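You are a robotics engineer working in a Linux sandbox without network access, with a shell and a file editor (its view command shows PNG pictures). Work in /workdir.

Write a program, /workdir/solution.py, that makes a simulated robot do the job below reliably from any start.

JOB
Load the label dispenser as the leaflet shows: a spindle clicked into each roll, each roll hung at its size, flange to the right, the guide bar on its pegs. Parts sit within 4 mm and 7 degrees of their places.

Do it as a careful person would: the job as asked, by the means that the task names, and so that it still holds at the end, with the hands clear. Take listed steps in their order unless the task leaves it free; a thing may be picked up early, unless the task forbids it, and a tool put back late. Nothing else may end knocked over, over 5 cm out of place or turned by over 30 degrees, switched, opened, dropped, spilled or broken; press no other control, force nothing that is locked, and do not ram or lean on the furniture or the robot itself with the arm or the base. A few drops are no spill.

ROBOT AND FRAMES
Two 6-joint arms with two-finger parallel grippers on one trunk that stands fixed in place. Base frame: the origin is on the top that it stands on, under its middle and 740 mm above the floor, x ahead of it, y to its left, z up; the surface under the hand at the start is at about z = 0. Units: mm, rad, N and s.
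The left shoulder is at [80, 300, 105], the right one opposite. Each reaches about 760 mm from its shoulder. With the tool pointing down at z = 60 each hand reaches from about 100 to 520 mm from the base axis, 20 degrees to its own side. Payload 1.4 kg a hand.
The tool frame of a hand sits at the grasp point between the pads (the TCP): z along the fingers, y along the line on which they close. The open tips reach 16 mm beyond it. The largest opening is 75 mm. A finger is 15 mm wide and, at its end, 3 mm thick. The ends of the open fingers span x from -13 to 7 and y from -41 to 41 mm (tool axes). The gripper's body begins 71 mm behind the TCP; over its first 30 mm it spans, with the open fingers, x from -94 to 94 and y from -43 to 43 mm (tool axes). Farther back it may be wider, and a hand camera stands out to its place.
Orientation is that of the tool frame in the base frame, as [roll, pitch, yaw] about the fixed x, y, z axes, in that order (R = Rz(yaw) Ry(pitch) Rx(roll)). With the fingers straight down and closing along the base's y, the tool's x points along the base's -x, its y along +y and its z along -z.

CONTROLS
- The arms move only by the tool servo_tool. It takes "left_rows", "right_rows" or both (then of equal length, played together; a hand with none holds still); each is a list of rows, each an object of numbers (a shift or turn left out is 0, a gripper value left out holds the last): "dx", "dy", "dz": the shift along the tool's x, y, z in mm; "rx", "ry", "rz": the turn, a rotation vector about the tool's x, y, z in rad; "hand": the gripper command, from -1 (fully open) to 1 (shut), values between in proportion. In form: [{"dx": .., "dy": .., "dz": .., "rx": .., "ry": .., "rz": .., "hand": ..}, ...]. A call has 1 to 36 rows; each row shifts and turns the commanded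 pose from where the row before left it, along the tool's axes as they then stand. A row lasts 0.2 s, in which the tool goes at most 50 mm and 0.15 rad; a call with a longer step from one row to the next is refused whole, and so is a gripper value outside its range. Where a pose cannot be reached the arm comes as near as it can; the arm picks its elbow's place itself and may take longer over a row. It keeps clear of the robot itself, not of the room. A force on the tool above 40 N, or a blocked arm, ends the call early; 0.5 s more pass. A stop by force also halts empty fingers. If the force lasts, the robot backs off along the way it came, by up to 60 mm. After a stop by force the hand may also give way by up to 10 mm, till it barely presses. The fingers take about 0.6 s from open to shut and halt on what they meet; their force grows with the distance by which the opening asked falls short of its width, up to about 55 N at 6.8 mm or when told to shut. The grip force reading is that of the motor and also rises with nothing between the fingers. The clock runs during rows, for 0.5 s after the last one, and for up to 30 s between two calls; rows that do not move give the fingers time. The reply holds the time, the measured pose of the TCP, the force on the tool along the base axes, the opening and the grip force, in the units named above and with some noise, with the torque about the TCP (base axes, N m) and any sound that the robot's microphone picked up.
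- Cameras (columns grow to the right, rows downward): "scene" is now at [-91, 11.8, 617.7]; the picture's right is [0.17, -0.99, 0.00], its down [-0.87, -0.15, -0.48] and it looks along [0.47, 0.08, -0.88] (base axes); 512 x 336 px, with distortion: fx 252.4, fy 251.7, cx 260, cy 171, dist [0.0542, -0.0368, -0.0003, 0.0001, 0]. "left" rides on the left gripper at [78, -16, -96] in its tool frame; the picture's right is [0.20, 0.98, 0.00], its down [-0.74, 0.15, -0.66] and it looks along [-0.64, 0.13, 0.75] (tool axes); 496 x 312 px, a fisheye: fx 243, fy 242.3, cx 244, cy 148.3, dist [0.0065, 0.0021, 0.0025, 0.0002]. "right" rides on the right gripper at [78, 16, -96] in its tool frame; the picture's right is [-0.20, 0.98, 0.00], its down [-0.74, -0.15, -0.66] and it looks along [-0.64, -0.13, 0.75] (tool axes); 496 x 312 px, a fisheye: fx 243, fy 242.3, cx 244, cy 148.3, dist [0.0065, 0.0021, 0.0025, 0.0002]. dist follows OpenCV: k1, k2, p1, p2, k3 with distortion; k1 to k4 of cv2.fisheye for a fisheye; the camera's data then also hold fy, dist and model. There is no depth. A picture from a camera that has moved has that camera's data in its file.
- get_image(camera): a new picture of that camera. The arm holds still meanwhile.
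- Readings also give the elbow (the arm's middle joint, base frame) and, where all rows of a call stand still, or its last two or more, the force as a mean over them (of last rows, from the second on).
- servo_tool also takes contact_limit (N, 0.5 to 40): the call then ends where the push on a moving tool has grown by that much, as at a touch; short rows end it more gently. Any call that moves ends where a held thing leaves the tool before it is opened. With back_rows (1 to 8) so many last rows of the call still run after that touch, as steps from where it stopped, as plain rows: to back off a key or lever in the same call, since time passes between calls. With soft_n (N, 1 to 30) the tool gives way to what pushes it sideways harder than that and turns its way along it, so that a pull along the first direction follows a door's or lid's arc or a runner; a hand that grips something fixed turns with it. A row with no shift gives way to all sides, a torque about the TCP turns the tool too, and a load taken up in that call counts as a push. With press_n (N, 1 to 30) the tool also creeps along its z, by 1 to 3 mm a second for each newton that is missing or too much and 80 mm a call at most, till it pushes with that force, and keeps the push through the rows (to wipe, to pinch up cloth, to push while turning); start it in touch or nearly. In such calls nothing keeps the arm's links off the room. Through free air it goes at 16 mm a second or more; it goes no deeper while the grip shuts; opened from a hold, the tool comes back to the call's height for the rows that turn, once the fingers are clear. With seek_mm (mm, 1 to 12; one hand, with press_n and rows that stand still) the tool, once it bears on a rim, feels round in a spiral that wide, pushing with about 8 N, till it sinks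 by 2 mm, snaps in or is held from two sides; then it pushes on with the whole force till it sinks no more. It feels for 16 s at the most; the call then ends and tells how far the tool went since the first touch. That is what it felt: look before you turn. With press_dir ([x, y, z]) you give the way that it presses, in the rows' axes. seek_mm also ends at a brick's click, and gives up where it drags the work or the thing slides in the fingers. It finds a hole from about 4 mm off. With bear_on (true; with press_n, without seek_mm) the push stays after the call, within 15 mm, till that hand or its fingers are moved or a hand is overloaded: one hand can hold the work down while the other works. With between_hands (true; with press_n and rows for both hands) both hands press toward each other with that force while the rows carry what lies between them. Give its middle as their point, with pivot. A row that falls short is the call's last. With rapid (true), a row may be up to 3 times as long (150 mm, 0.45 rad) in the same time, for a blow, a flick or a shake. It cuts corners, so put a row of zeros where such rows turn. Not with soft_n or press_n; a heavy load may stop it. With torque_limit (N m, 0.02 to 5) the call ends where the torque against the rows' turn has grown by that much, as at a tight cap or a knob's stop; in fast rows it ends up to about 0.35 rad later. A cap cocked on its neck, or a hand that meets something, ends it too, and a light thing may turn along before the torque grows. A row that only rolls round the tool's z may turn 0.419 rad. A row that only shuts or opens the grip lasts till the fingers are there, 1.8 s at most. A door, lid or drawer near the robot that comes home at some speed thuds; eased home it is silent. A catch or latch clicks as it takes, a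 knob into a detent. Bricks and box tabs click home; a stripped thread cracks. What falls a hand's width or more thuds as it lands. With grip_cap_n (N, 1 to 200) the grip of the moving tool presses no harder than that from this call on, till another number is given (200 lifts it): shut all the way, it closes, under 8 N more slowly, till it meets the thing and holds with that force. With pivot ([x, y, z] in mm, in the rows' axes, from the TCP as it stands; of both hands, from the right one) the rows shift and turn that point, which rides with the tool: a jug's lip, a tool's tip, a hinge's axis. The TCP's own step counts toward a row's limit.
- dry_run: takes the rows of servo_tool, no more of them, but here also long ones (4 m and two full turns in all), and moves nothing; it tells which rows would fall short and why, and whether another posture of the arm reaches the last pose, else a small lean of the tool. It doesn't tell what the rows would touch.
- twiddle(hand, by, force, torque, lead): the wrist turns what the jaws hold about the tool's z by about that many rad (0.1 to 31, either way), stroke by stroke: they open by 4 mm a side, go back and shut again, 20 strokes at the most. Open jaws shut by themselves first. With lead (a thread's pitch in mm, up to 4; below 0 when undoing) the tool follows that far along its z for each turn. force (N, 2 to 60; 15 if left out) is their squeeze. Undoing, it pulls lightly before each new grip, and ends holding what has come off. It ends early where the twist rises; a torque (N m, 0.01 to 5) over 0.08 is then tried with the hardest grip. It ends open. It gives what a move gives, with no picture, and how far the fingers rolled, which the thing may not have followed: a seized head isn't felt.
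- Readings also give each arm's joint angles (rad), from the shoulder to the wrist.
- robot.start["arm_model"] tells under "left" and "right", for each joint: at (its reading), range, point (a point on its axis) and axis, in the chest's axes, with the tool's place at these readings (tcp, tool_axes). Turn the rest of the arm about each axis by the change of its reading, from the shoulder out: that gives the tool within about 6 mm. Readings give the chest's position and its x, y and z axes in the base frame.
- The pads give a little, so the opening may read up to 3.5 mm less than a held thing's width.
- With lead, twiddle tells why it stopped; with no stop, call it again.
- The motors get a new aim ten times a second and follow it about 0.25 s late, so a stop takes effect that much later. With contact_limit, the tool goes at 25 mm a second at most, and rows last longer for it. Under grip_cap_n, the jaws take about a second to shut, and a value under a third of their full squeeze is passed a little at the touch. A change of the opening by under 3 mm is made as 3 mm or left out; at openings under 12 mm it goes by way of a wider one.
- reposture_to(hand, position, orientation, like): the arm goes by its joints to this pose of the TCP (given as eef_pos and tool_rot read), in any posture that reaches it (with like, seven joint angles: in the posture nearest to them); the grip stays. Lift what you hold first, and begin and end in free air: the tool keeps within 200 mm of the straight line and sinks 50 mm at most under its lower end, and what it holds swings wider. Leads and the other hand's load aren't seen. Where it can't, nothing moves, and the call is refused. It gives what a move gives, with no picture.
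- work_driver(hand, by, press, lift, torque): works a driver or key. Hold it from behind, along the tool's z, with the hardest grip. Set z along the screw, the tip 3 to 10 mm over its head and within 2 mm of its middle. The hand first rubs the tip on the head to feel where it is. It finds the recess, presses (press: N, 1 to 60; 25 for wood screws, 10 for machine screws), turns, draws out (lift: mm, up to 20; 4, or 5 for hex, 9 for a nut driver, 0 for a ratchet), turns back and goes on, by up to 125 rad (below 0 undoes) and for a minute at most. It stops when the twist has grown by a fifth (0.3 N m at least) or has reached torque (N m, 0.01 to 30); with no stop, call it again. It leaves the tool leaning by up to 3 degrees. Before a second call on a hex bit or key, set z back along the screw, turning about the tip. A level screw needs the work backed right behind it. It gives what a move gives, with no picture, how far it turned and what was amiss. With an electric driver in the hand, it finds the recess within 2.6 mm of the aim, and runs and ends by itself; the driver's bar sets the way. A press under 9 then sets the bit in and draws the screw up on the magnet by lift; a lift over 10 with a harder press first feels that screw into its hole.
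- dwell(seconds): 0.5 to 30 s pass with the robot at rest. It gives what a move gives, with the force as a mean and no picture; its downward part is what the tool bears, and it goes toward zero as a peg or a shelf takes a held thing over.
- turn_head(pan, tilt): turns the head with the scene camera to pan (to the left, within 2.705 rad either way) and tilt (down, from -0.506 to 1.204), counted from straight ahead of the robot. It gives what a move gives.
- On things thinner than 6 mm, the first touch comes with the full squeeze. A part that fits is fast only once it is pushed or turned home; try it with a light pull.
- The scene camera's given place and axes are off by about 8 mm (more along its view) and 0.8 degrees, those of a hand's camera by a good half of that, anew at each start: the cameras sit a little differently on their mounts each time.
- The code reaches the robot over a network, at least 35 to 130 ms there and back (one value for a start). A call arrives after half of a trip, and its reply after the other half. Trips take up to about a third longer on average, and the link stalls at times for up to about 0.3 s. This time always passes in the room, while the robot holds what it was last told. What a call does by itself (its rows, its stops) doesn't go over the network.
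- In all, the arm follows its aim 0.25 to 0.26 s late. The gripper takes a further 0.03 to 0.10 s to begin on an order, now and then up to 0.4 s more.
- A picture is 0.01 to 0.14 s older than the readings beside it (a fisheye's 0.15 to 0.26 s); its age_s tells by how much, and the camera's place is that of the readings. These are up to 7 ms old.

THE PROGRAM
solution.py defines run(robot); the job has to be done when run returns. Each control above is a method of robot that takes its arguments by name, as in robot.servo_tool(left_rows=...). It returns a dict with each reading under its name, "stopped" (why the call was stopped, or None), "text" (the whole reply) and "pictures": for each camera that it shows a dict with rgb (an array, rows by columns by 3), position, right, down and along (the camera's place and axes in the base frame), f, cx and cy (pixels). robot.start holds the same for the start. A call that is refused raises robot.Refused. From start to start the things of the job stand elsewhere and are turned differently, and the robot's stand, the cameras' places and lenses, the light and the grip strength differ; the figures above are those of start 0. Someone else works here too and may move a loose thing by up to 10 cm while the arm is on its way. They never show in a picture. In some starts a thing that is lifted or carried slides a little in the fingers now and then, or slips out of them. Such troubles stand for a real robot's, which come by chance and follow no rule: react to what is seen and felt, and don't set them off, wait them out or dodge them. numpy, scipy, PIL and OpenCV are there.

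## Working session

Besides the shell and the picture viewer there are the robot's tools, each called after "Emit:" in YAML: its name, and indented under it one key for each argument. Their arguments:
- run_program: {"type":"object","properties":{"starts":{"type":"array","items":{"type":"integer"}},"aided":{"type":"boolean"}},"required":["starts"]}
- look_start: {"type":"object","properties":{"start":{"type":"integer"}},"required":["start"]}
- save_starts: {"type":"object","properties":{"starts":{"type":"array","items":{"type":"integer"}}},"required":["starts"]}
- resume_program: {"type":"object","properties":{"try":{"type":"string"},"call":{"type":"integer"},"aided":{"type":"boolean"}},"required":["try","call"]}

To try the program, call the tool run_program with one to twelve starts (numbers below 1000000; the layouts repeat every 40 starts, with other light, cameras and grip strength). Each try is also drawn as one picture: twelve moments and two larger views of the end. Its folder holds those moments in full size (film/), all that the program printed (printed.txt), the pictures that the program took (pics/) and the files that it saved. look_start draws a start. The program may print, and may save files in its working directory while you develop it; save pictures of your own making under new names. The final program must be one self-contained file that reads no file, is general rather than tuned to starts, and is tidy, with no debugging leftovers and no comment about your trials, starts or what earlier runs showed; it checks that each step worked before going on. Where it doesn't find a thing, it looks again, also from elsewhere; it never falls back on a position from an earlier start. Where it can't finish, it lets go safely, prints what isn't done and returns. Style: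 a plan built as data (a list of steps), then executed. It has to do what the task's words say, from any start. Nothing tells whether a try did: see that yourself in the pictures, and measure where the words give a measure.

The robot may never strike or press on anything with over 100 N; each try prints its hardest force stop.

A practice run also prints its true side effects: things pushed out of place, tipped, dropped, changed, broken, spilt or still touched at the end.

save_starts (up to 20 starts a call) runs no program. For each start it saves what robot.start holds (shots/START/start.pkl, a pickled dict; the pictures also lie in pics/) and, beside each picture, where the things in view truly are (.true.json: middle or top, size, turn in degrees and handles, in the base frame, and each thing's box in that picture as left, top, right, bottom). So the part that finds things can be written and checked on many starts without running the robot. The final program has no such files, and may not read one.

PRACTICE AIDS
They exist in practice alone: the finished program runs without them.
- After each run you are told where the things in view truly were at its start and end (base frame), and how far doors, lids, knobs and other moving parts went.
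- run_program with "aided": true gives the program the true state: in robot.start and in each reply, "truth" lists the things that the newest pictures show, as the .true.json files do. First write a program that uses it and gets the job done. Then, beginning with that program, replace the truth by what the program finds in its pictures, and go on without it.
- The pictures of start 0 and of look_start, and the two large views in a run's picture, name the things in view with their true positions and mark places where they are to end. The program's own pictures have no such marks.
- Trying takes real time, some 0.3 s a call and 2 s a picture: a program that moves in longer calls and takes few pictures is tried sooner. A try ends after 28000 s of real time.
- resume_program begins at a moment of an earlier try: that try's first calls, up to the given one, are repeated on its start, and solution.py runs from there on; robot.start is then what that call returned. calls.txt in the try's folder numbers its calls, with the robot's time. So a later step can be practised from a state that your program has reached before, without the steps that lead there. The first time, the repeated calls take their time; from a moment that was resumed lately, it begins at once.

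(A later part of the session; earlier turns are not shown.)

```bash
cd /workdir && cat src/g_cell.py src/h_calib.py
```

```text
# ---------------------------------------------------------------- the work cell: what is where

TURNS = Rotation.random(6000, random_state=0).as_matrix()
SIGHTS = np.random.default_rng(0).uniform((-0.6, -0.5, 0.8), (0.6, -0.15, 1.2), (len(TURNS), 3))
HEAD = (0.0, 1.05)
HIDDEN = 0.25           # of a thing that shows less, nothing can be told
BASE_SHAPES = (DISPENSER, LOADING_BLOCK, SPINDLE_BLOCK)
INVENTORY = [("dispenser", DISPENSER), ("loading block", LOADING_BLOCK), ("spindle block", SPINDLE_BLOCK),
             ("guide bar", BAR), *((f"{colour} roll", shape) for colour, shape in ROLLS.items()),
             *[("spindle", SPINDLE), ("cone holder", CONE), ("cone dish", DISH)] * 3]
SEARCH_PLACES = [(x, s * y) for s in (1, -1) for x, y in ((400, 100), (180, 100), (250, 300), (450, 330), (300, 500), (60, 480))]
CLUTTER = [box((190, 700), (-700, 700), (0, 55)), box((60, 190), (-190, 190), (0, 55))]    # whatever may lie about


def poses_with(points, at):
    """Tool poses in all orientations, each of which brings its point of the tool's frame to a place."""
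    poses = np.tile(np.eye(4), (len(TURNS), 1, 1))
    poses[:, :3, :3], poses[:, :3, 3] = TURNS, at - (TURNS @ points[..., None])[..., 0]
    return poses


def rests_at(cell, thing, T, across, along, degrees):
    """Whether the thing lies at T within so many mm across and along its z, and so many degrees."""
    if thing.T is None or cell.holder(thing):
        return False
    off = apply(inv(T), thing.T[:3, 3])
    return norm(off[:2]) < across and abs(off[2]) < along and angle_between(thing.T[:3, 2], T[:3, 2]) < degrees * DEG


class Cell:
    """The two arms, the cameras and all that is known to stand around them."""

    def __init__(self, robot):
        self.robot = robot
        self.arms = {side: Arm(robot, side) for side in BASES}
        self.things, self.fences = [Thing(*entry) for entry in INVENTORY], []
        self.head_error, self.subjects = np.eye(4), ()       # subjects: the things being worked on
        self.calibrated = self.checked = False
        self.woods = {camera: wood_tones(picture) for camera, picture in robot.start["pictures"].items()}

    def __getitem__(self, name):
        return next(thing for thing in self.things if thing.name == name)

    def other(self, arm):
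        return next(a for a in self.arms.values() if a is not arm)

    def holder(self, thing):
        return next((arm for arm in self.arms.values() if arm.load is thing), None)

    def lying(self, *but):
        """The things at rest whose place is known."""
        return [thing for thing in self.things if thing.T is not None and thing not in but and not self.holder(thing)]

    def solids(self, *but):
        return [solid for thing in self.lying(*but) for solid in thing.solids()]

    def room(self, *but, extra=()):
        return Room([DESK, POST, *STAND, *self.fences, *self.solids(*but), *extra])

    def go(self, arm, q, margin=15.0):
        """Takes the arm to a posture, round whatever is in the way."""
        other = self.other(arm)
        extra = other.solids() + solids_of([(limb, other.T @ at) for limb, at in other.burden()])
        room = self.room(extra=extra + CLUTTER)
        way = route(arm, q, room, margin) or route(arm, q, room, margin / 2)
        if not way:
            raise Trouble(f"the {arm.side} arm has no free way")
        arm.trail += [arm.q, *way[:-1]]
        arm.move(way)

    def park(self, arm):
        if np.abs(arm.q - HOME).max() > 0.1:
            self.go(arm, HOME)

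    def rest(self):
        reply = self.robot.dwell(seconds=0.6)
        for arm in self.arms.values():
            arm.read(reply)

    def snap(self, camera):
        self.rest()
        picture = self.robot.get_image(camera=camera)["pictures"][camera]
        self.woods[camera] = np.vstack([self.woods[camera], wood_tones(picture)])
        return Shot(camera, picture, {side: (arm.q, arm.width) for side, arm in self.arms.items()})

    def eye(self, shot):
        if shot.camera == "scene":
            return camera_pose(shot.picture) @ self.head_error
        arm = self.arms[shot.camera]
        return arm.frames(shot.arms[arm.side][0])[4] @ arm.mount

    def view(self, shot):
        """The picture, as far as the robot itself and the fences leave it free."""
        view = View(shot.picture, self.eye(shot), np.median(self.woods[shot.camera], axis=0))
        for side, arm in self.arms.items():
            solids = arm.solids(*shot.arms[side])
            view = view.behind(solids[-len(ARM):], 8).behind(solids[:-len(ARM)], 1 if side == shot.camera else 2)
        return view.behind(STAND, 4).behind(self.fences, 4)

    def look(self, camera):
        return self.view(self.snap(camera))

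    def viewpoints(self, arm, target, distance):
        """Postures from which the hand's camera sees the target over the fingers, and how good each view is."""
        rays = unit(SIGHTS * (1, 1, 0) + EZ) @ arm.mount[:3, :3].T
        postures = arm.solve(poses_with(arm.mount[:3, 3] + distance * SIGHTS[:, 2:] * rays, target))
        slopes = -(TURNS[:, 2] * rays).sum(1)
        good = (arm.leeway(postures) > 0.08) & (slopes > 0.55)
        return postures[good], (slopes - 0.3 * SIGHTS[:, 0] ** 2)[good]

    def peer(self, arm, target, distance, unlike=()):
        """Brings the hand's camera over the target, to another place than the postures in unlike."""
        postures, slopes = self.viewpoints(arm, target, distance)
        cost = np.linalg.norm((postures - arm.q) * EFFORT, axis=1) - 6 * slopes
        for q in unlike:
            cost += 4 * (np.linalg.norm(postures - q, axis=1) < 0.9)
        other = self.other(arm).solids()
        room = self.room(extra=other + CLUTTER)
        for q in postures[np.argsort(cost)]:
            eye = (arm.frames(q)[4] @ arm.mount)[:3, 3]
            if (arm.clearance(q, room, OPEN, arm.burden(), 16, 15) > 15
                    and all(s.entry(eye, (target - eye)[None], 10)[0] > 1 for s in arm.solids(q)[-len(ARM):] + other)):
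                return self.go(arm, q)
        raise Trouble(f"the {arm.side} camera cannot be brought over the place")

    def unhidden(self, view, *things):
        """The view of these things, as far as the others leave it free."""
        held = [(limb, arm.T @ at) for arm in self.arms.values() if arm.load not in things for limb, at in arm.burden()]
        return view.behind(self.solids(*things), -1).behind(solids_of(held), 2)

    def supports(self, *things):
        """What these things may rest on, and cannot lie in."""
        flat = KINDS[things[0].shape].allowed is FLAT
        return Room([POST, *STAND, *self.fences,
                     *self.solids(*things, *(t for t in self.things if flat and t.shape not in BASE_SHAPES))])

    def carries(self, base, T):
        """Whether what is at T stands over the base."""
        if base.shape not in BASE_SHAPES or base.T is None or T[2, 3] < 15:
            return False
        place, corners = apply(inv(base.T), T[:3, 3])[:2], base.shape.corners[:, :2]
        return ((corners.min(0) < place) & (place < corners.max(0))).all()

    def settle(self, thing, T):
        """Notes a new pose; what rests on the thing goes along."""
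        T = aligned(thing.shape, T, thing.T)
        for rider in [rider for rider in self.lying() if self.carries(thing, rider.T)]:
            rider.T, rider.near = T @ inv(thing.T) @ rider.T, rider.near and apart(T, thing.T) < 9
        level = KINDS[thing.shape].allowed is LOOSE and T[2, 2] > np.cos(5 * DEG)
        thing.T = frame(T[:3, 3], EZ, T[:3, 1]) if level else T

    def tally(self):
        """A spindle that stands in a roll counts as a part of it; each bare roll has one other spindle somewhere."""
        spindles = [thing for thing in self.things if thing.shape is SPINDLE]
        for roll, spindle in itertools.product(self.lying(), spindles):
            if roll.shape in ROLLS.values() and rests_at(self, spindle, roll.T @ shift(0, 0, SEATED), 7, 7, 15):
                roll.shape, spindle.T = TOPPED[roll.shape.colour], None
        wanted = sum(thing.shape in ROLLS.values() for thing in self.things)
        spindles.sort(key=lambda spindle: (not self.holder(spindle), spindle.T is None, not spindle.near))
        self.things = [thing for thing in self.things if thing not in spindles[wanted:]]
        self.things += [Thing("spindle", SPINDLE) for _ in range(wanted - len(spindles))]

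    def is_double(self, thing, shape, T):
        """Whether what shows at T is known as another thing."""
        return any(apart(other.T, T) < 20 and other.shape.colours & shape.colours for other in self.lying(thing))

    def find(self, view, things):
        """Gives each thing the best sighting of its kind; where two claim one place, the surer gets it."""
        view, others, claims = self.unhidden(view, *things), self.supports(*things), []
        for shape in dict.fromkeys(shape for thing in things for shape in thing.guises()):
            kind, letdowns = KINDS[shape], [T for thing in things if shape in thing.guises() for T in thing.letdowns]
            sightings = [find_at(view, shape, place, 0.55 * kind.size, others) for place in spots(view, kind.colour, kind.size, 20)]
            sightings += [pin_down(view, shape, T, kind.allowed, known=True) for T in letdowns if shape in LOADED.values()]
            for score, T, _ in sightings:
                if shape.colour == "white" and self.carries(self["dispenser"], T):      # whose walls look much alike
                    score -= 0.15 if shape in LOADED.values() else 0.4
                if score > kind.least:
                    merit = score + 0.15 * (shape in TOPPED.values()) - 0.1 * sum(apart(T, old) < 50 for old in letdowns)
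                    claims.append((merit, shape, T))
        found = []
        for _, shape, T in sorted(claims, key=lambda claim: -claim[0]):
            thing = next((thing for thing in things if thing not in found and shape in thing.guises()), None)
            if thing and all(apart(T, other.T) > 27 for other in found) and not self.is_double(thing, shape, T):
                thing.shape, thing.T = shape, T
                found.append(thing)

    def search(self, view, things):
        """Looks for these things all over the view, save against the robot and the fences, whose colours mislead."""
        plain = copy.copy(view)
        plain.depth = view.depth * (view.depth > 5e3)
        flat = [[thing] for thing in things if thing.shape in (*BASE_SHAPES, BAR)]
        small = [thing for thing in things if [thing] not in flat]
        for thing in things:
            thing.T, thing.near, thing.sought = None, False, False
        for group in flat + [small] * bool(small) + [group for group in flat if small]:
            self.find(plain, group)
        for thing in small:
            if thing.T is not None:
                self.sight(view, thing)
        self.tally()

    def sight(self, view, thing, least=0.0):
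        """Measures a resting thing near its known place; tells whether it was made out there."""
        shape, kind, start = thing.shape, KINDS[thing.shape], thing.T
        view, known = self.unhidden(view, thing), thing.near and kind.allowed is LOOSE
        if kind.allowed is FLAT:
            start = resting(shape, start[:, 3], frame(start[:3, 3], EZ, start[:3, 1])[:3, :3])
        starts = [start, match(view, shape, start, 14)[2]]
        best = max((pin_down(view, shape, T, kind.allowed, known=known) for T in starts), key=lambda s: s.score)
        if best.score < 0.5 or not thing.near or shape is BAR:
            rival = find_at(view, shape, start[:3, 3], 90 if shape is BAR else 30, self.supports(thing))
            best = rival if rival.score > best.score + (0.04 if shape is BAR else 0.15) * thing.near else best
        best = steadied(view, shape, best, known)
        if thing.near and kind.allowed is not FLAT:
            kept = pin_down(view, shape, start, spread(1.5, 30 / shape.radius), known=known)
            best = kept if kept.score > best.score - 0.04 else best
        seen = best.score > max(kind.least, least) and not self.is_double(thing, shape, best.T)
        if seen:
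            self.settle(thing, best.T)
            thing.near = apart(view.T, best.T) < 330 and best.score > kind.least + 0.1 * (not thing.near)
        trace(*[] if 'cone' in thing.name else ["  sight"], thing.name, best.score, best.T[:3, 3], round(angle_between(best.T[:3, 2], EZ) / DEG), lambda: err(thing, best.T))
        return seen

    def shown(self, view, thing):
        """Which part of the thing the view would show."""
        points = apply(thing.T, thing.shape.outline(apply(inv(thing.T), view.T[:3, 3]))[:, :3])
        return self.unhidden(view, thing).shows(points).mean()

    def vanished(self, view, thing):
        """Whether the view shows the thing's place without it."""
        return self.shown(view, thing) > 0.5 and match(self.unhidden(view, thing), thing.shape, thing.T, 9)[1] < 0.15

    def watch(self, arm, target):
        """Looks with the hand's camera: measures what the hand holds, the target, and what lies around it."""
        view = self.look(arm.side)
        if arm.load:
            self.measure(view, arm)
        for thing in self.lying():
            if thing is target:
                if not (arm.load and self.shown(view, thing) < HIDDEN) and not self.sight(view, thing):
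                    raise thing.lost("is not where it was")
            elif apart(thing.T, target.T) < (220 if thing.shape in BASE_SHAPES else 130):
                if self.vanished(view, thing) or (not thing.near and self.shown(view, thing) > 0.6):
                    self.sight(view, thing, 0.5)
                elif self.carries(thing, target.T) and self.shown(view, thing) > 0.4:
                    self.sight(view, thing, 0.6)
        return view

    def measure(self, view, holder):
        """How the held thing sits between the holder's fingers; it may have slid, or swung about their pads."""
        shape, anchor = holder.load.shape, holder.grip.anchor
        view, pad, start = self.unhidden(view, holder.load), holder.T @ shift(*PAD), holder.T @ anchor
        slide, swing = (2.5, 1.5) if shape is BAR else (4, 8)       # little of the bar is in view

        def fitted(T, degrees):
            return pin_down(view, shape, T, spread((slide, 1.5, slide), (1, degrees, 1), pad, T[:3, 3]), False, True)

        swung = sorted((match(view, shape, pad @ turn(a * DEG * EY) @ inv(pad) @ start, 10, False)
                        for a in range(-96, 97, 12)), key=lambda guess: -guess[0])
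        best = max((fitted(T, swing) for T in (start, match(view, shape, start, 8, False)[2])), key=lambda s: s.score)
        for rival in (fitted(T, 8) for _, _, T in swung[:4] if best.score < 0.75):
            best = rival if rival.score > best.score + 0.08 else best
        T = inv(holder.T) @ aligned(shape, best.T, start)
        trace("  in hand", best.score, gap(T, anchor) * [1, 1, 1, 57, 57, 57], lambda: err(holder.load, best.T))
        if best.score < 0.48:
            raise Trouble(f"the {holder.load.name} is not made out in the {holder.side} hand")
        holder.grip = Grip(T, holder.grip.width)
        holder.grip.anchor = frame(T[:3, 3] * (1, 0, 1), T[:3, 2] * (1, 0, 1)) if differs(T, anchor, 6, 5) else anchor

    def survey(self):
        """Checks all resting things from the head, and searches for those that are gone."""
        for arm in self.arms.values():
            self.park(arm)
        view = self.look("scene")
        for base in self.lying():
            if base.shape in BASE_SHAPES:
                old, near = base.T, base.near
                self.search(view, [base])
                new, base.T, base.near = base.T, old, near
                if new is not None and differs(aligned(base.shape, new, old), old, 9, 4):
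                    self.settle(base, new)
                    base.near = False
        gone = [thing for thing in self.things if not self.holder(thing) and (
            thing.T is None or not (thing.shape in BASE_SHAPES or self.still_there(view, thing)))]
        if any(len(thing.guises()) > 1 for thing in gone):
            gone += [thing for thing in self.lying(*gone) if thing.shape is SPINDLE and not thing.near]
        self.search(view, gone)

    def still_there(self, view, thing):
        old, near = thing.T, thing.near
        if thing.sought or self.carries(self["dispenser"], old):
            return not thing.sought
        if self.shown(view, thing) < 0.5:
            return near or not thing.failures
        seen = self.sight(view, thing)
        if seen and near and apart(old, thing.T) < 9:
            thing.T, thing.near = old, True
        return seen

    def hunt(self, thing):
        """Looks for the thing from the head, then with the hands all over the desk."""
        self.survey()
        for x, y in SEARCH_PLACES:
            arm = self.arms["left" if y > 0 else "right"]
            if thing.T is None:
                self.park(self.other(arm))
                with suppress(Trouble):
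                    self.peer(arm, np.array([x, y, 0]), 330)
                    self.search(self.look(arm.side), [thing])
        if thing.T is None:
            raise Trouble(f"the {thing.name} is not to be found")

    def inspect(self, thing, riders=()):
        """Has the nearer hand look at the thing, and at those that ride on it, from close by."""
        free = [arm for arm in self.arms.values() if not arm.load] or list(self.arms.values())
        arm = min(free, key=lambda a: norm(thing.T[:3, 3] - BASES[a.side]))
        self.park(self.other(arm))
        self.peer(arm, thing.T[:3, 3], 260 if thing.shape in (*BASE_SHAPES, BAR) else 200, thing.viewed[-2:])
        thing.viewed.append(arm.q)
        view = self.watch(arm, thing)
        for rider in riders:
            rider.near = rider.T is not None and self.sight(view, rider)

    def confirm(self, *things):
        """Takes a close look at the first of these things that needs one; tells whether there was such a one."""
        for thing in things:
            if not thing.near and not self.holder(thing):
                if thing.T is None:
                    self.hunt(thing)
                self.inspect(thing)
                return True
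        return False


Shot = namedtuple("Shot", "camera picture arms")


# ---------------------------------------------------------------- learning how arms and cameras err

CALIBRATION_VIEWS = 7
ARM_ERRORS = np.r_[[2 * DEG] * 6, [4] * 3, [0.5 * DEG] * 3, [2.5] * 3, [0.7 * DEG] * 2]     # joints, camera, base
HEAD_ERRORS, PLACE_ERRORS = np.r_[6, 6, 10, [0.8 * DEG] * 3], np.array([50, 50, 0.2])


def catch(view, T, reach):
    """The dispenser's fit where it may be up to reach (mm) and some degrees from T."""
    starts = [nudge(T, np.r_[0, 0, 0, 0, 0, yaw * DEG]) for yaw in ((0, -3, 3, -6, 6, -9, 9) if reach > 20 else (0,))]
    return max((fit(view, DISPENSER, match(view, DISPENSER, start, reach, False)[2], spread(12, 5),
                    (5, 4, 3, 2, 1.4, 1, 0.8, 0.7)) for start in starts), key=lambda f: f.support)


class Calibration:
    """Errors of joints, bases and camera mounts under which all pictures agree on where the dispenser stood."""

    def __init__(self, cell):
        self.cell, self.records, self.places, self.x = cell, [], [], np.zeros(2 * len(ARM_ERRORS) + 6)
        self.nominal = [(arm, arm.mount, arm.first) for arm in cell.arms.values()]

    def new_place(self):
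        T = self.cell["dispenser"].T
        self.places.append(resting(DISPENSER, T[:, 3], frame(T[:3, 3], EZ, T[:3, 1])[:3, :3]))
        self.x = np.r_[self.x, 0, 0, 0]

    def adopt(self, x):
        """Puts these errors into effect, and gives the dispenser's places."""
        *parts, head, shifts = np.split(x, np.cumsum([len(ARM_ERRORS)] * 2 + [6]))
        for (arm, mount, first), part in zip(self.nominal, parts):
            arm.offsets, camera, base = np.split(part * ARM_ERRORS, (6, 12))
            arm.mount, arm.footing = nudge(mount, camera), turn((*base[3:], 0))
            arm.footing[:3, 3] = links(arm.side, first)[4][:3, 3] - arm.frames(first)[4][:3, 3] + base[:3]
        self.cell.head_error = nudge(np.eye(4), head * HEAD_ERRORS)
        return [nudge(T, np.r_[dx, dy, 0, 0, 0, yaw])
                for T, (dx, dy, yaw) in zip(self.places, shifts.reshape(-1, 3) * PLACE_ERRORS)]

    def misses(self, x):
        places = self.adopt(x)
        misses = [weight @ gap(self.cell.eye(shot) @ seen, places[k]) for shot, k, seen, weight in self.records]
        return np.concatenate([x] + [miss / (1 + miss @ miss / 60) ** 0.25 for miss in misses])

    def solve(self):
        result = least_squares(self.misses, self.x, max_nfev=15)
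        self.x = result.x
        self.cell["dispenser"].T = self.adopt(self.x)[-1]
        return result.cost

    def add(self, shot, reach):
        """Takes the picture in if it shows the dispenser, in keeping with the others."""
        view = self.cell.view(shot)
        found = catch(view, self.cell["dispenser"].T, reach)
        trace(shot.camera, found.support, found.seen, gap(found.T, self.cell["dispenser"].T) * [1, 1, 1, 57, 57, 57])
        if found.support < 0.52 or found.seen < 0.45:
            return False
        doubt = np.linalg.inv(found.information) + spread(0.3, 0.1)
        before = self.misses(self.x) @ self.misses(self.x) / 2
        self.records.append((shot, len(self.places) - 1, inv(view.T) @ found.T,
                             np.linalg.cholesky(np.linalg.inv(doubt)).T))
        if self.solve() < before + 40:
            return True
        self.records.pop()
        self.solve()
        return False

    def tour(self, arm):
        """Has the hand look at the dispenser from postures far apart; tells whether enough pictures were good."""
        cell, good, used = self.cell, 0, []
        room = cell.room(extra=CLUTTER)
        postures, worth = cell.viewpoints(arm, apply(cell["dispenser"].T, (0, -10, 30)), 255)
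        merit = worth.copy()
        while good < CALIBRATION_VIEWS and len(used) < good + 5 and merit.max() > 0:
            k, margin = int(np.argmax(merit)), 45 if good < 2 else 25
            merit[k] = 0
            if arm.clearance(postures[k], room, OPEN, (), margin + 1, margin) > margin:
                way = route(arm, postures[k], room, margin) or route(arm, postures[k], room, 0.65 * margin)
                if way:
                    arm.move(way)
                    good += self.add(cell.snap(arm.side), 60 if good < 4 else 18)
                used.append(postures[k])
                distances = np.linalg.norm((postures[:, None] - used) * (1, 1, 1, 1, 1, 0.6), axis=2).min(1)
                merit = (merit > 0) * distances * worth
        cell.go(arm, HOME, 25)
        return good >= CALIBRATION_VIEWS

    def overlook(self):
        """Finds the dispenser from the head; tells whether it has been moved."""
        cell, dispenser = self.cell, self.cell["dispenser"]
        shot, old = cell.snap("scene"), dispenser.T
        cell.search(cell.view(shot), [dispenser])
        if dispenser.T is None:
            dispenser.T = old
            raise Trouble("the dispenser is not to be seen")
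        moved = not self.places or differs(old, dispenser.T, 6, 2)
        if moved:
            self.new_place()
        self.add(shot, 10)
        return moved


def calibrate(cell):
    calibration = Calibration(cell)
    calibration.overlook()
    for arm in cell.arms.values():
        for _ in range(4):
            kept = list(calibration.records)
            complete = calibration.tour(arm)
            toured = calibration.records[len(kept):]
            if not calibration.overlook() and complete:
                break
            calibration.records = [record for record in calibration.records if all(record is not r for r in toured)]
            calibration.solve()
        else:
            raise Trouble(f"the {arm.side} camera does not make out the dispenser")
    trace(lambda: calibration.x[:34].reshape(2, -1) * ARM_ERRORS * np.where(ARM_ERRORS < 1, 57, 1))
    trace(lambda: np.linalg.norm(calibration.misses(calibration.x)[len(calibration.x):].reshape(-1, 6), axis=1))
```

```bash
cd /workdir && cat src/i_grips.py src/j_skills.py
```

```text
# ---------------------------------------------------------------- ways to hold things and to pass them on

BACK, LIFT = 60.0, 60.0         # from how far a hand closes in; how far it lifts what it takes
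PAD, DEEP_PAD = (-0.5, 0, 9), (-3, 0, 2)
SPINS = np.array([turn(a * EZ) for a in around(24)])


def round_grips(shape, holds):
    """Grips from all sides. A hold: the places along the axis, of which the first that leaves the hand off the rest of
    the thing is taken, the width there, the point on the pads, and a cost."""
    room, grips = Room(shape.solids), []
    for (places, width, pad, cost), tilt in itertools.product(holds, range(-180, 180, 15)):
        end_on = shape is SPINDLE and 10 < tilt % 180 < 65      # the hand's camera looks along the axis
        for z in places:
            T = shift(*pad) @ turn((180 - tilt) * DEG * EY) @ shift(0, 0, -z)
            if room.clearance(hand_limbs("left", inv(T), width + 5), 2, 1.4) > 1.4:
                grips.append(Grip(T, width, cost + 0.15 * (tilt % 90 > 0) + 0.15 * (tilt % 30 > 0) + 1.8 * end_on))
                break
    return grips


@lru_cache(maxsize=None)
def grips_of(shape):
    rim = [((0,), 56, DEEP_PAD, 0), ((0,), 56, PAD, 0.3), ((3,), 56, PAD, 0.7)]
    upper, lower = np.arange(19.8, 23.5, 0.8), -np.arange(17.5, 21, 0.8)
    if shape is BAR:        # best at a hole, where the fingers pass the hanging rolls
        holds = [(108, tilt, 0.35) for tilt in (22, 30, 40)] + [(-107, tilt, 0) for tilt in (8, 0, -10, -20, -30)]
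        holds += itertools.product(range(-102, 103, 34), range(-45, 46, 15), [1.5])
        return [Grip(shift(1, 0, 16) @ turn((180 + tilt) * DEG * EY) @ shift(x, 0, 4.2 - 6 * abs(np.sin(tilt * DEG))),
                     14, cost + abs(tilt) / 300) for x, tilt, cost in holds]
    if shape is SPINDLE:
        return round_grips(shape, [(upper, 11.6, PAD, 0), (lower, 11.6, PAD, 0.2), ((-1, -2, -3, -4), 22.6, PAD, 0),
                                   ((9.8,), 40, PAD, 1)])
    if shape in TOPPED.values():        # to press on the spindle
        return [grip for grip in round_grips(shape, [(upper + SEATED + 1, 11.6, PAD, 0)]) if grip.T[2, 2] < -0.96]
    if shape in ROLLS.values():
        return round_grips(shape, rim + [((6,), 56, PAD, 1.3), ((-3,), 56, PAD, 0.7)])
    return round_grips(shape, rim + [(upper + SEATED, 11.6, PAD, 0), (lower - SEATED, 11.6, PAD, 0.2)])


def spins_of(shape, step=1):
    return SPINS[::12 if shape is BAR else step]


Stance = namedtuple("Stance", "cost arm grip T")


def stance(arm, shape, T, grip, opening, room):
    """The best tool pose for taking up, or letting go of, a thing at T with this grip; None if there is none.

    A grip yet to be taken needs some room to spare, as it never turns out quite as planned."""
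    least_leeway, least_free = (-0.005, 0.0) if grip is arm.grip else (0.02, 1.2)
    poses = T @ spins_of(shape) @ inv(grip.T)
    paths = [poses, poses @ shift(0, 0, -25), poses @ shift(0, 0, -BACK), shift(0, 0, 25) @ poses, shift(0, 0, LIFT) @ poses]
    postures = arm.solve(np.array(paths))
    leeways = arm.leeway(postures).min(0)
    costs = grip.cost + 3 * (1 + poses[:, 2, 2]) + 4 * poses[:, 2, 1] ** 2 + 0.04 / np.maximum(leeways, 0.018)
    for balk in arm.balks:
        costs += 5 * np.exp(-(((poses - balk)[:, :3] / (0.6, 0.6, 0.6, 50)) ** 2).sum((1, 2)))
    best = None
    for k in sorted(np.flatnonzero(leeways > least_leeway), key=lambda k: costs[k]):
        if best and costs[k] + 0.5 > best.cost:
            break
        free = 8.0
        for step, width in enumerate([opening] * 3 + [grip.width] * 3):
            if free > least_free:
                free = arm.clearance(postures[step % 5, k], room, width, (), free, least_free)
        if free > least_free:
            shyness = 0.4 * (18 - arm.crowding(arm.frames(postures[0, k]), opening, (), 18))   # the robot keeps off itself
            best = best_of([best, Stance(costs[k] + 4 / max(free, 1.1) + shyness, arm, grip, poses[k])])
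    return best


def best_of(stances):
    return min(filter(None, stances), key=lambda s: s.cost, default=None)


def ways_to_take(cell, thing):
    """Stances, the best first; after troubles with the thing, others get their chance."""
    room, chance = cell.room(thing), np.random.default_rng(thing.failures)
    takes = filter(None, (stance(arm, thing.shape, thing.T, grip, grip.opening, room)
                          for grip in grips_of(thing.shape) for arm in cell.arms.values() if not arm.load))
    takes = [take._replace(cost=take.cost + chance.uniform(0, thing.failures / 2)) for take in takes]
    return sorted(takes, key=lambda take: take.cost)


@lru_cache(maxsize=None)
def handshakes(side, shape, held, taken):
    """Poses of the taker's tool in the giver's frame in which the two hands stay apart, each with its gap."""
    if shape is not BAR and (held.T[2, :3] @ taken.T[2, :3] > 0.9 or abs(held.T[2, 2] + taken.T[2, 2]) > 1.75):
        return []
    taker = next(s for s in BASES if s != side)
    giver = Room(solids_of(hand_limbs(side, np.eye(4), held.width) + hand_limbs(side, np.eye(4), held.release)[-6:]))
    found = []
    for between in held.T @ spins_of(shape, 2) @ inv(taken.T):
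        free = 12.0 if between[2, 2] < 0.35 or shape is BAR else 0
        for T, width in ((between, taken.width), (between, taken.opening), (between @ shift(0, 0, -30), taken.opening),
                         (shift(0, 0, 20) @ between, taken.width), (shift(0, 0, 45) @ between, taken.width)):
            if free > 3:
                free = giver.clearance(hand_limbs(taker, T, width), free, 3)
        if free > 3:
            found.append((free, between))
    return found


MEETING_PLACES = np.array([(300, 0, 170), (250, 0, 230), (350, 0, 200), (300, 70, 190), (300, -70, 190)])
PASS_COST = 3.0
Meeting = namedtuple("Meeting", "cost giver posture taken between")


class Planner:
    """Finds the fewest passes from hand to hand after which a thing can be put where it is to go."""

    def __init__(self, cell, thing, goal):
        self.cell, self.thing, self.goal, self.room = cell, thing, goal, cell.room(thing)
        self.wide = cell.room(thing, extra=CLUTTER)
        for name in ("ending", "onward", "offers", "meeting"):
            setattr(self, name, lru_cache(maxsize=None)(getattr(self, name)))

    def ending(self, arm, grip):
        """How this grip puts the thing down."""
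        shape = self.thing.shape
        flips = np.pi * EX * np.arange(1 + (shape in ROLLS.values()))[:, None]      # a bare roll has no upper side
        return best_of(stance(arm, shape, self.goal.pose() @ turn(flip), grip, grip.release, self.room) for flip in flips)

    def offers(self, arm, grip):
        """Tool poses and postures in which the arm can hold the thing out."""
        poses = np.vstack([poses_with(grip.T[:3, 3], place) for place in MEETING_PLACES])
        poses = poses[arm.leeway(arm.solve(poses)) > 0.12]
        poses = poses[arm.leeway(arm.solve(poses @ shift(0, 0, -BACK))) > 0.05]
        return poses, arm.solve(poses)

    def meeting(self, giver, held, taken):
        taker, options = self.cell.other(giver), []
        for free, between in handshakes(giver.side, self.thing.shape, held, taken):
            poses, postures = self.offers(giver, held)
            ends, starts = taker.solve(poses @ between), taker.solve(poses @ between @ shift(0, 0, -BACK))
            leeways = np.minimum(np.minimum(taker.leeway(ends), taker.leeway(starts) + 0.05), giver.leeway(postures))
            effort = np.linalg.norm((postures - giver.q) * EFFORT, axis=1) + np.linalg.norm((ends - HOME) * EFFORT, axis=1)
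            options += [(PASS_COST / 2 + taken.cost + 8 / free + 0.1 / leeways[k] + 0.2 * effort[k], postures[k], ends[k], starts[k], between)
                        for k in np.flatnonzero(leeways > 0.1)]
        for cost, posture, end, start, between in sorted(options, key=lambda option: option[0])[:25]:
            solids, eye = giver.solids(posture, held.width), (taker.frames(start)[4] @ taker.mount)[:3, 3]
            middle = (giver.frames(posture)[4] @ held.T)[:3, 3]
            if (giver.clearance(posture, self.wide, held.release, (), 16, 15) > 15
                    and all(taker.clearance(q, self.wide, taken.opening, (), 16, 15) > 15 for q in (end, start))
                    and taker.clearance(end, Room(solids[-len(ARM):]), taken.opening, (), 11, 10) > 10
                    and all(s.entry(eye, (middle - eye)[None])[0] > 0.93 for s in solids)):
                return Meeting(cost, giver, posture, taken, between)

    def onward(self, arm, grip, passes):
        """The cost of getting the thing down from this grip with so many passes, and the first step; or None."""
        if not passes:
            return self.ending(arm, grip) and (self.ending(arm, grip).cost, self.ending(arm, grip))
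        takers = [(self.onward(self.cell.other(arm), g, passes - 1), g) for g in grips_of(self.thing.shape)
                  if g.cost < 0.5 and handshakes(arm.side, self.thing.shape, grip, g)]
        best = None
        for rest, taken in sorted((t for t in takers if t[0]), key=lambda t: t[0][0]):
            meeting = not (best and rest[0] + 1 > best[0]) and self.meeting(arm, grip, taken)
            if meeting and (not best or rest[0] + meeting.cost < best[0]):
                best = rest[0] + meeting.cost, meeting
        return best

    def next_step(self):
        """A stance in which to take the thing up or put it down, a meeting in which to pass it on, or None."""
        thing, holder, ways = self.thing, self.cell.holder(self.thing), []
        takes = [] if holder else ways_to_take(self.cell, thing)
        for passes in range(4):
            if holder:
                ways += filter(None, [self.onward(holder, holder.grip, passes)])
            rests = ((take, self.onward(take.arm, take.grip, passes)) for take in takes)
            ways += itertools.islice(((take.cost + rest[0], take) for take, rest in rests if rest), 4)
            if ways and (passes or min(cost for cost, _ in ways) < 3 + PASS_COST):
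                return min(ways, key=lambda way: way[0])[1]


# ---------------------------------------------------------------- taking, passing and putting

CIRCLES = (1.5, 2.5, 3.5, 4.5)      # radii on which a thing is rubbed round when it does not go in


class Goal:
    """A pose on a base. The thing enters it from so far above, and may drop the last few mm into it."""

    def __init__(self, base, local, entry, drop=0.0):
        self.base, self.local, self.entry, self.drop = base, shift(0, 0, drop) @ local, entry - drop, drop

    def pose(self):
        return self.base.T @ self.local


def hover(cell, arm, T):
    """Brings the tool to T, with the other arm out of the way."""
    cell.park(cell.other(arm))
    if differs(arm.T, T, 8, 4):
        cell.go(arm, arm.solve(T))


def back_off(arm):
    arm.glide(arm.T @ shift(0, 0, -BACK), pace=22)


def grasp(arm, thing, grip, T):
    """From behind T along the fingers to T; shuts them there."""
    arm.glide(T @ shift(0, 0, -26), 1.5, 20)
    arm.glide(T @ shift(0, 0, -10))
    arm.glide(T, 1.1)
    arm.send([{"hand": 1}, {}])
    trace("  shut", arm.side, arm.width)
    if not arm.holds(grip):
        arm.open_to(grip.opening)
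        back_off(arm)
        raise thing.lost("is not between the fingers")
    arm.load, arm.grip, arm.fumbles = thing, copy.copy(grip), 0


def let_go(arm):
    width, arm.load = arm.grip.release, None
    arm.open_to(width)
    back_off(arm)


def take(cell, thing, take):
    """Grasps a resting thing; tells whether it lay as planned for."""
    arm, planned = take.arm, thing.T
    arm.open_to(take.grip.opening)
    hover(cell, arm, take.T @ shift(0, 0, -BACK))
    cell.watch(arm, thing)
    if differs(thing.T, planned, 5, 9):
        return False
    T = thing.T @ inv(planned) @ take.T
    grasp(arm, thing, take.grip, T)
    return True


def lift(cell, arm):
    arm.glide(shift(0, 0, 20) @ arm.T, pace=8)
    arm.glide(shift(0, 0, LIFT - 20) @ arm.T, pace=20)
    cell.measure(cell.look(arm.side), arm)


def pass_on(cell, thing, meeting):
    giver, taker = meeting.giver, cell.other(meeting.giver)
    cell.park(taker)
    cell.go(giver, meeting.posture)
    taker.open_to(meeting.taken.opening)
    planned, held = giver.T @ meeting.between, giver.grip.T
    cell.go(taker, taker.solve(planned @ shift(0, 0, -BACK)))
    cell.measure(cell.look(giver.side), giver)
    if differs(giver.grip.T, held, 7, 8):
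        return
    view, start = cell.unhidden(cell.look(taker.side), thing), giver.T @ giver.grip.T
    seen = max((pin_down(view, thing.shape, T, spread(3, 1.5), False, True)
                for T in (start, match(view, thing.shape, start, 10, False)[2])), key=lambda s: s.score)
    T = aligned(thing.shape, seen.T, planned @ meeting.taken.T) @ inv(meeting.taken.T)
    trace("  pass", seen.score, gap(seen.T, start) * [1, 1, 1, 57, 57, 57], gap(T, planned) * [1, 1, 1, 57, 57, 57])
    if seen.score < 0.48 or differs(T, planned, 15, 12):
        raise Trouble(f"the {thing.name} is not held out as planned")
    grasp(taker, thing, meeting.taken, T)
    let_go(giver)
    cell.measure(cell.look(taker.side), taker)
    cell.park(giver)


def lower(arm, T):
    """Down to T in short steps; gives the height that is left where the thing meets something first."""
    left, stalls = arm.T[2, 3] - T[2, 3], 0
    while left > 1.3 and stalls < 2:
        arm.glide(shift(0, 0, max(left - 8, -0.5)) @ T, pace=6)
        before, left = left, arm.T[2, 3] - T[2, 3]
        stalls = stalls + 1 if before - left < 0.25 * min(before, 8) else 0
        trace("   lower", gap(arm.T, T)[:3], arm.force)
    return left


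def feel_in(arm, T):
    """Down to T, with a light rub round wherever the thing bears on a rim; gives the height that is left."""
    left = lower(arm, T)
    for radius in CIRCLES:
        if left > 3:
            arm.move([arm.solve(pose(None, radius * heading(a) + (left - 8) * EZ) @ T) for a in around(8)], pace=6)
            trace("   circle", radius, gap(arm.T, T)[:3], arm.force)
            left = lower(arm, T)
    return left


def slot_in(arm, T):
    """Lowers a roll between its walls, then with its plain face close by one of them, so that the flange passes the other."""
    axis, above = (T @ arm.grip.T)[:3, 2], None
    for height, aside in ((33, 1.0), (20, -1.7), (0, 0)):
        if above:
            arm.glide(pose(None, above * EZ + aside * axis) @ T, pace=6)
        left, above = lower(arm, pose(None, height * EZ + aside * axis) @ T), height
        if left > 3:
            break
    return left + height


def thread(arm, T):
    """Puts the bar's hole between the fingers on its peg, then sweeps the far end over the other peg till it is caught."""
    end = np.sign(inv(arm.grip.T)[0, 3])
    hole = T @ arm.grip.T @ shift(end * PEG[0], 0, -6)

    def tipped(height, rise, swing=0.0):
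        return shift(0, 0, height) @ hole @ turn(swing * DEG * EZ) @ turn(end * rise * DEG * EY) @ inv(hole) @ T

    arm.glide(tipped(23, 2), 0.8)
    rise = next((rise for rise in (2, -1.5) if feel_in(arm, tipped(9, rise)) < 3), None)    # too steep, it jams
    if rise is None:
        return arm.T[2, 3] - T[2, 3]
    swings = []
    for swing, dip in ((0, 2), (1.6, 2), (-1.6, 2), (1.6, 2), (-2.4, 4), (2.4, 4), (-2, 4), (2, 4)):
        arm.move([arm.solve(tipped(9, rise - dip, swing))], pace=2)
        swings.append((swing, gap(arm.T, T)[5] / DEG))
        trace("   swept", swings[-1], gap(arm.T, T)[:3])
        if len(swings) > 2:
            told, done = np.abs(np.subtract(*swings[-2:]))
            if told - done > 1.5:
                arm.glide(tipped(9, rise - dip))
                return lower(arm, tipped(0, rise - dip))
    return 18


def put(cell, thing, goal, ending):
    """Sets the held thing down at its goal, still in the grip; tells whether all stood as planned for."""
    arm, above = ending.arm, shift(0, 0, LIFT) @ ending.T
    hover(cell, arm, above)
    if cell.shown(cell.watch(arm, goal.base), goal.base) < HIDDEN:
        cell.peer(arm, goal.base.T[:3, 3], 190)
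        cell.watch(arm, goal.base)
        hover(cell, arm, above)
    for height in (goal.entry + 3, goal.entry)[goal.entry < 20:]:
        T = aligned(thing.shape, goal.pose(), arm.T @ arm.grip.T) @ inv(arm.grip.T)
        if differs(T, ending.T, 6, 5):
            return False
        arm.glide(shift(0, 0, height) @ T, 0.7 if height == goal.entry else None)
        if height > goal.entry:
            cell.watch(arm, goal.base)
    left = (thread if thing.shape is BAR else slot_in if thing.shape in LOADED.values() else feel_in)(arm, T)
    if left > 3:
        arm.glide(shift(0, 0, LIFT) @ T)
        raise Trouble(f"the {thing.name} stops {left:.0f} mm above its place")
    thing.T, thing.near = shift(0, 0, -goal.drop) @ goal.pose(), True
    return True


def set_aside(cell, arm):
    """Lays what the hand holds on a free spot of the desk, as low as it goes."""
    thing, grip = arm.load, arm.grip
    hand = np.vstack([apply(T, limb.points) for limb, T in hand_limbs(arm.side, np.eye(4), grip.release)])
    resting_turns = [(spin @ turn(tilt * DEG * EY) @ twist @ inv(grip.T))[:3, :3] for spin in SPINS
                     for tilt, _ in RESTS[thing.shape] for twist in spins_of(thing.shape, 6)]
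    turns = np.vstack([resting_turns, TURNS])
    turns = turns[turns[:, 2, 2] < -0.4]
    heights = np.maximum(2 - (turns[:, 2] @ apply(grip.T, thing.shape.corners).T).min(1), 5 - (turns[:, 2] @ hand.T).min(1))
    lowest = np.argsort(heights + turns[:, 2] @ grip.T[:3, 3])[:40]
    places = sorted(itertools.product(range(150, 460, 30), range(-450, 460, 30)),
                    key=lambda p: 0.3 * norm(p - arm.T[:2, 3]) + abs(norm(p - BASES[arm.side][:2]) - 300))
    room, others = cell.room(thing), Room([POST, *STAND, *cell.fences, *cell.solids(thing)])
    for margin, k, place in itertools.product((30, 10), lowest, places):
        T = pose(turns[k], (*place, heights[k]))
        postures = arm.solve(np.array([T, shift(0, 0, LIFT) @ T, T @ shift(0, 0, -BACK)]))
        if (arm.leeway(postures).min() > 0.05
                and others.clearance([(limb, T @ at) for limb, at in arm.burden()], margin + 1, margin) > margin
                and all(arm.clearance(q, room, grip.release, (), 4, 3) > 3 for q in postures)):
            hover(cell, arm, shift(0, 0, LIFT) @ T)
            arm.glide(shift(0, 0, 25) @ T)
            lower(arm, T)
            thing.T, thing.near = arm.T @ grip.T, False
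            return let_go(arm)
    raise Trouble(f"there is no room to lay the {thing.name} down")


def empty_hands(cell, but=None):
    """Lays down all but one thing, and that too if its grip has brought troubles."""
    for arm in cell.arms.values():
        if arm.load and (arm.load is not but or arm.fumbles > 1):
            set_aside(cell, arm)


def clear_away(cell, thing):
    """Moves a thing that is in the way, or that lies badly for its goal, to a free spot."""
    empty_hands(cell)
    if not cell.confirm(thing):
        takes = ways_to_take(cell, thing)
        if not takes:
            raise Trouble(f"no grip serves to move the {thing.name}")
        if take(cell, thing, takes[0]):
            lift(cell, takes[0].arm)
            set_aside(cell, takes[0].arm)


def advance(cell, thing, goal):
    """Does the next part of getting the thing to its goal: a look, a grasp, a pass or the setting down."""
    empty_hands(cell, thing)
    cell.subjects = thing, goal.base
    if cell.confirm(goal.base, thing):
        return
    step = Planner(cell, thing, goal).next_step()
    trace(thing.name, lambda: say(cell, thing, step))
    if step is None:
        clear_away(cell, thing)
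    elif isinstance(step, Meeting):
        pass_on(cell, thing, step)
    elif not cell.holder(thing):
        if take(cell, thing, step):
            lift(cell, step.arm)
    elif put(cell, thing, goal, step):
        let_go(step.arm)
        cell.tally()
        cell.subjects = (thing if thing in cell.things else goal.base,)
        with suppress(Trouble):
            cell.watch(step.arm, *cell.subjects)
```

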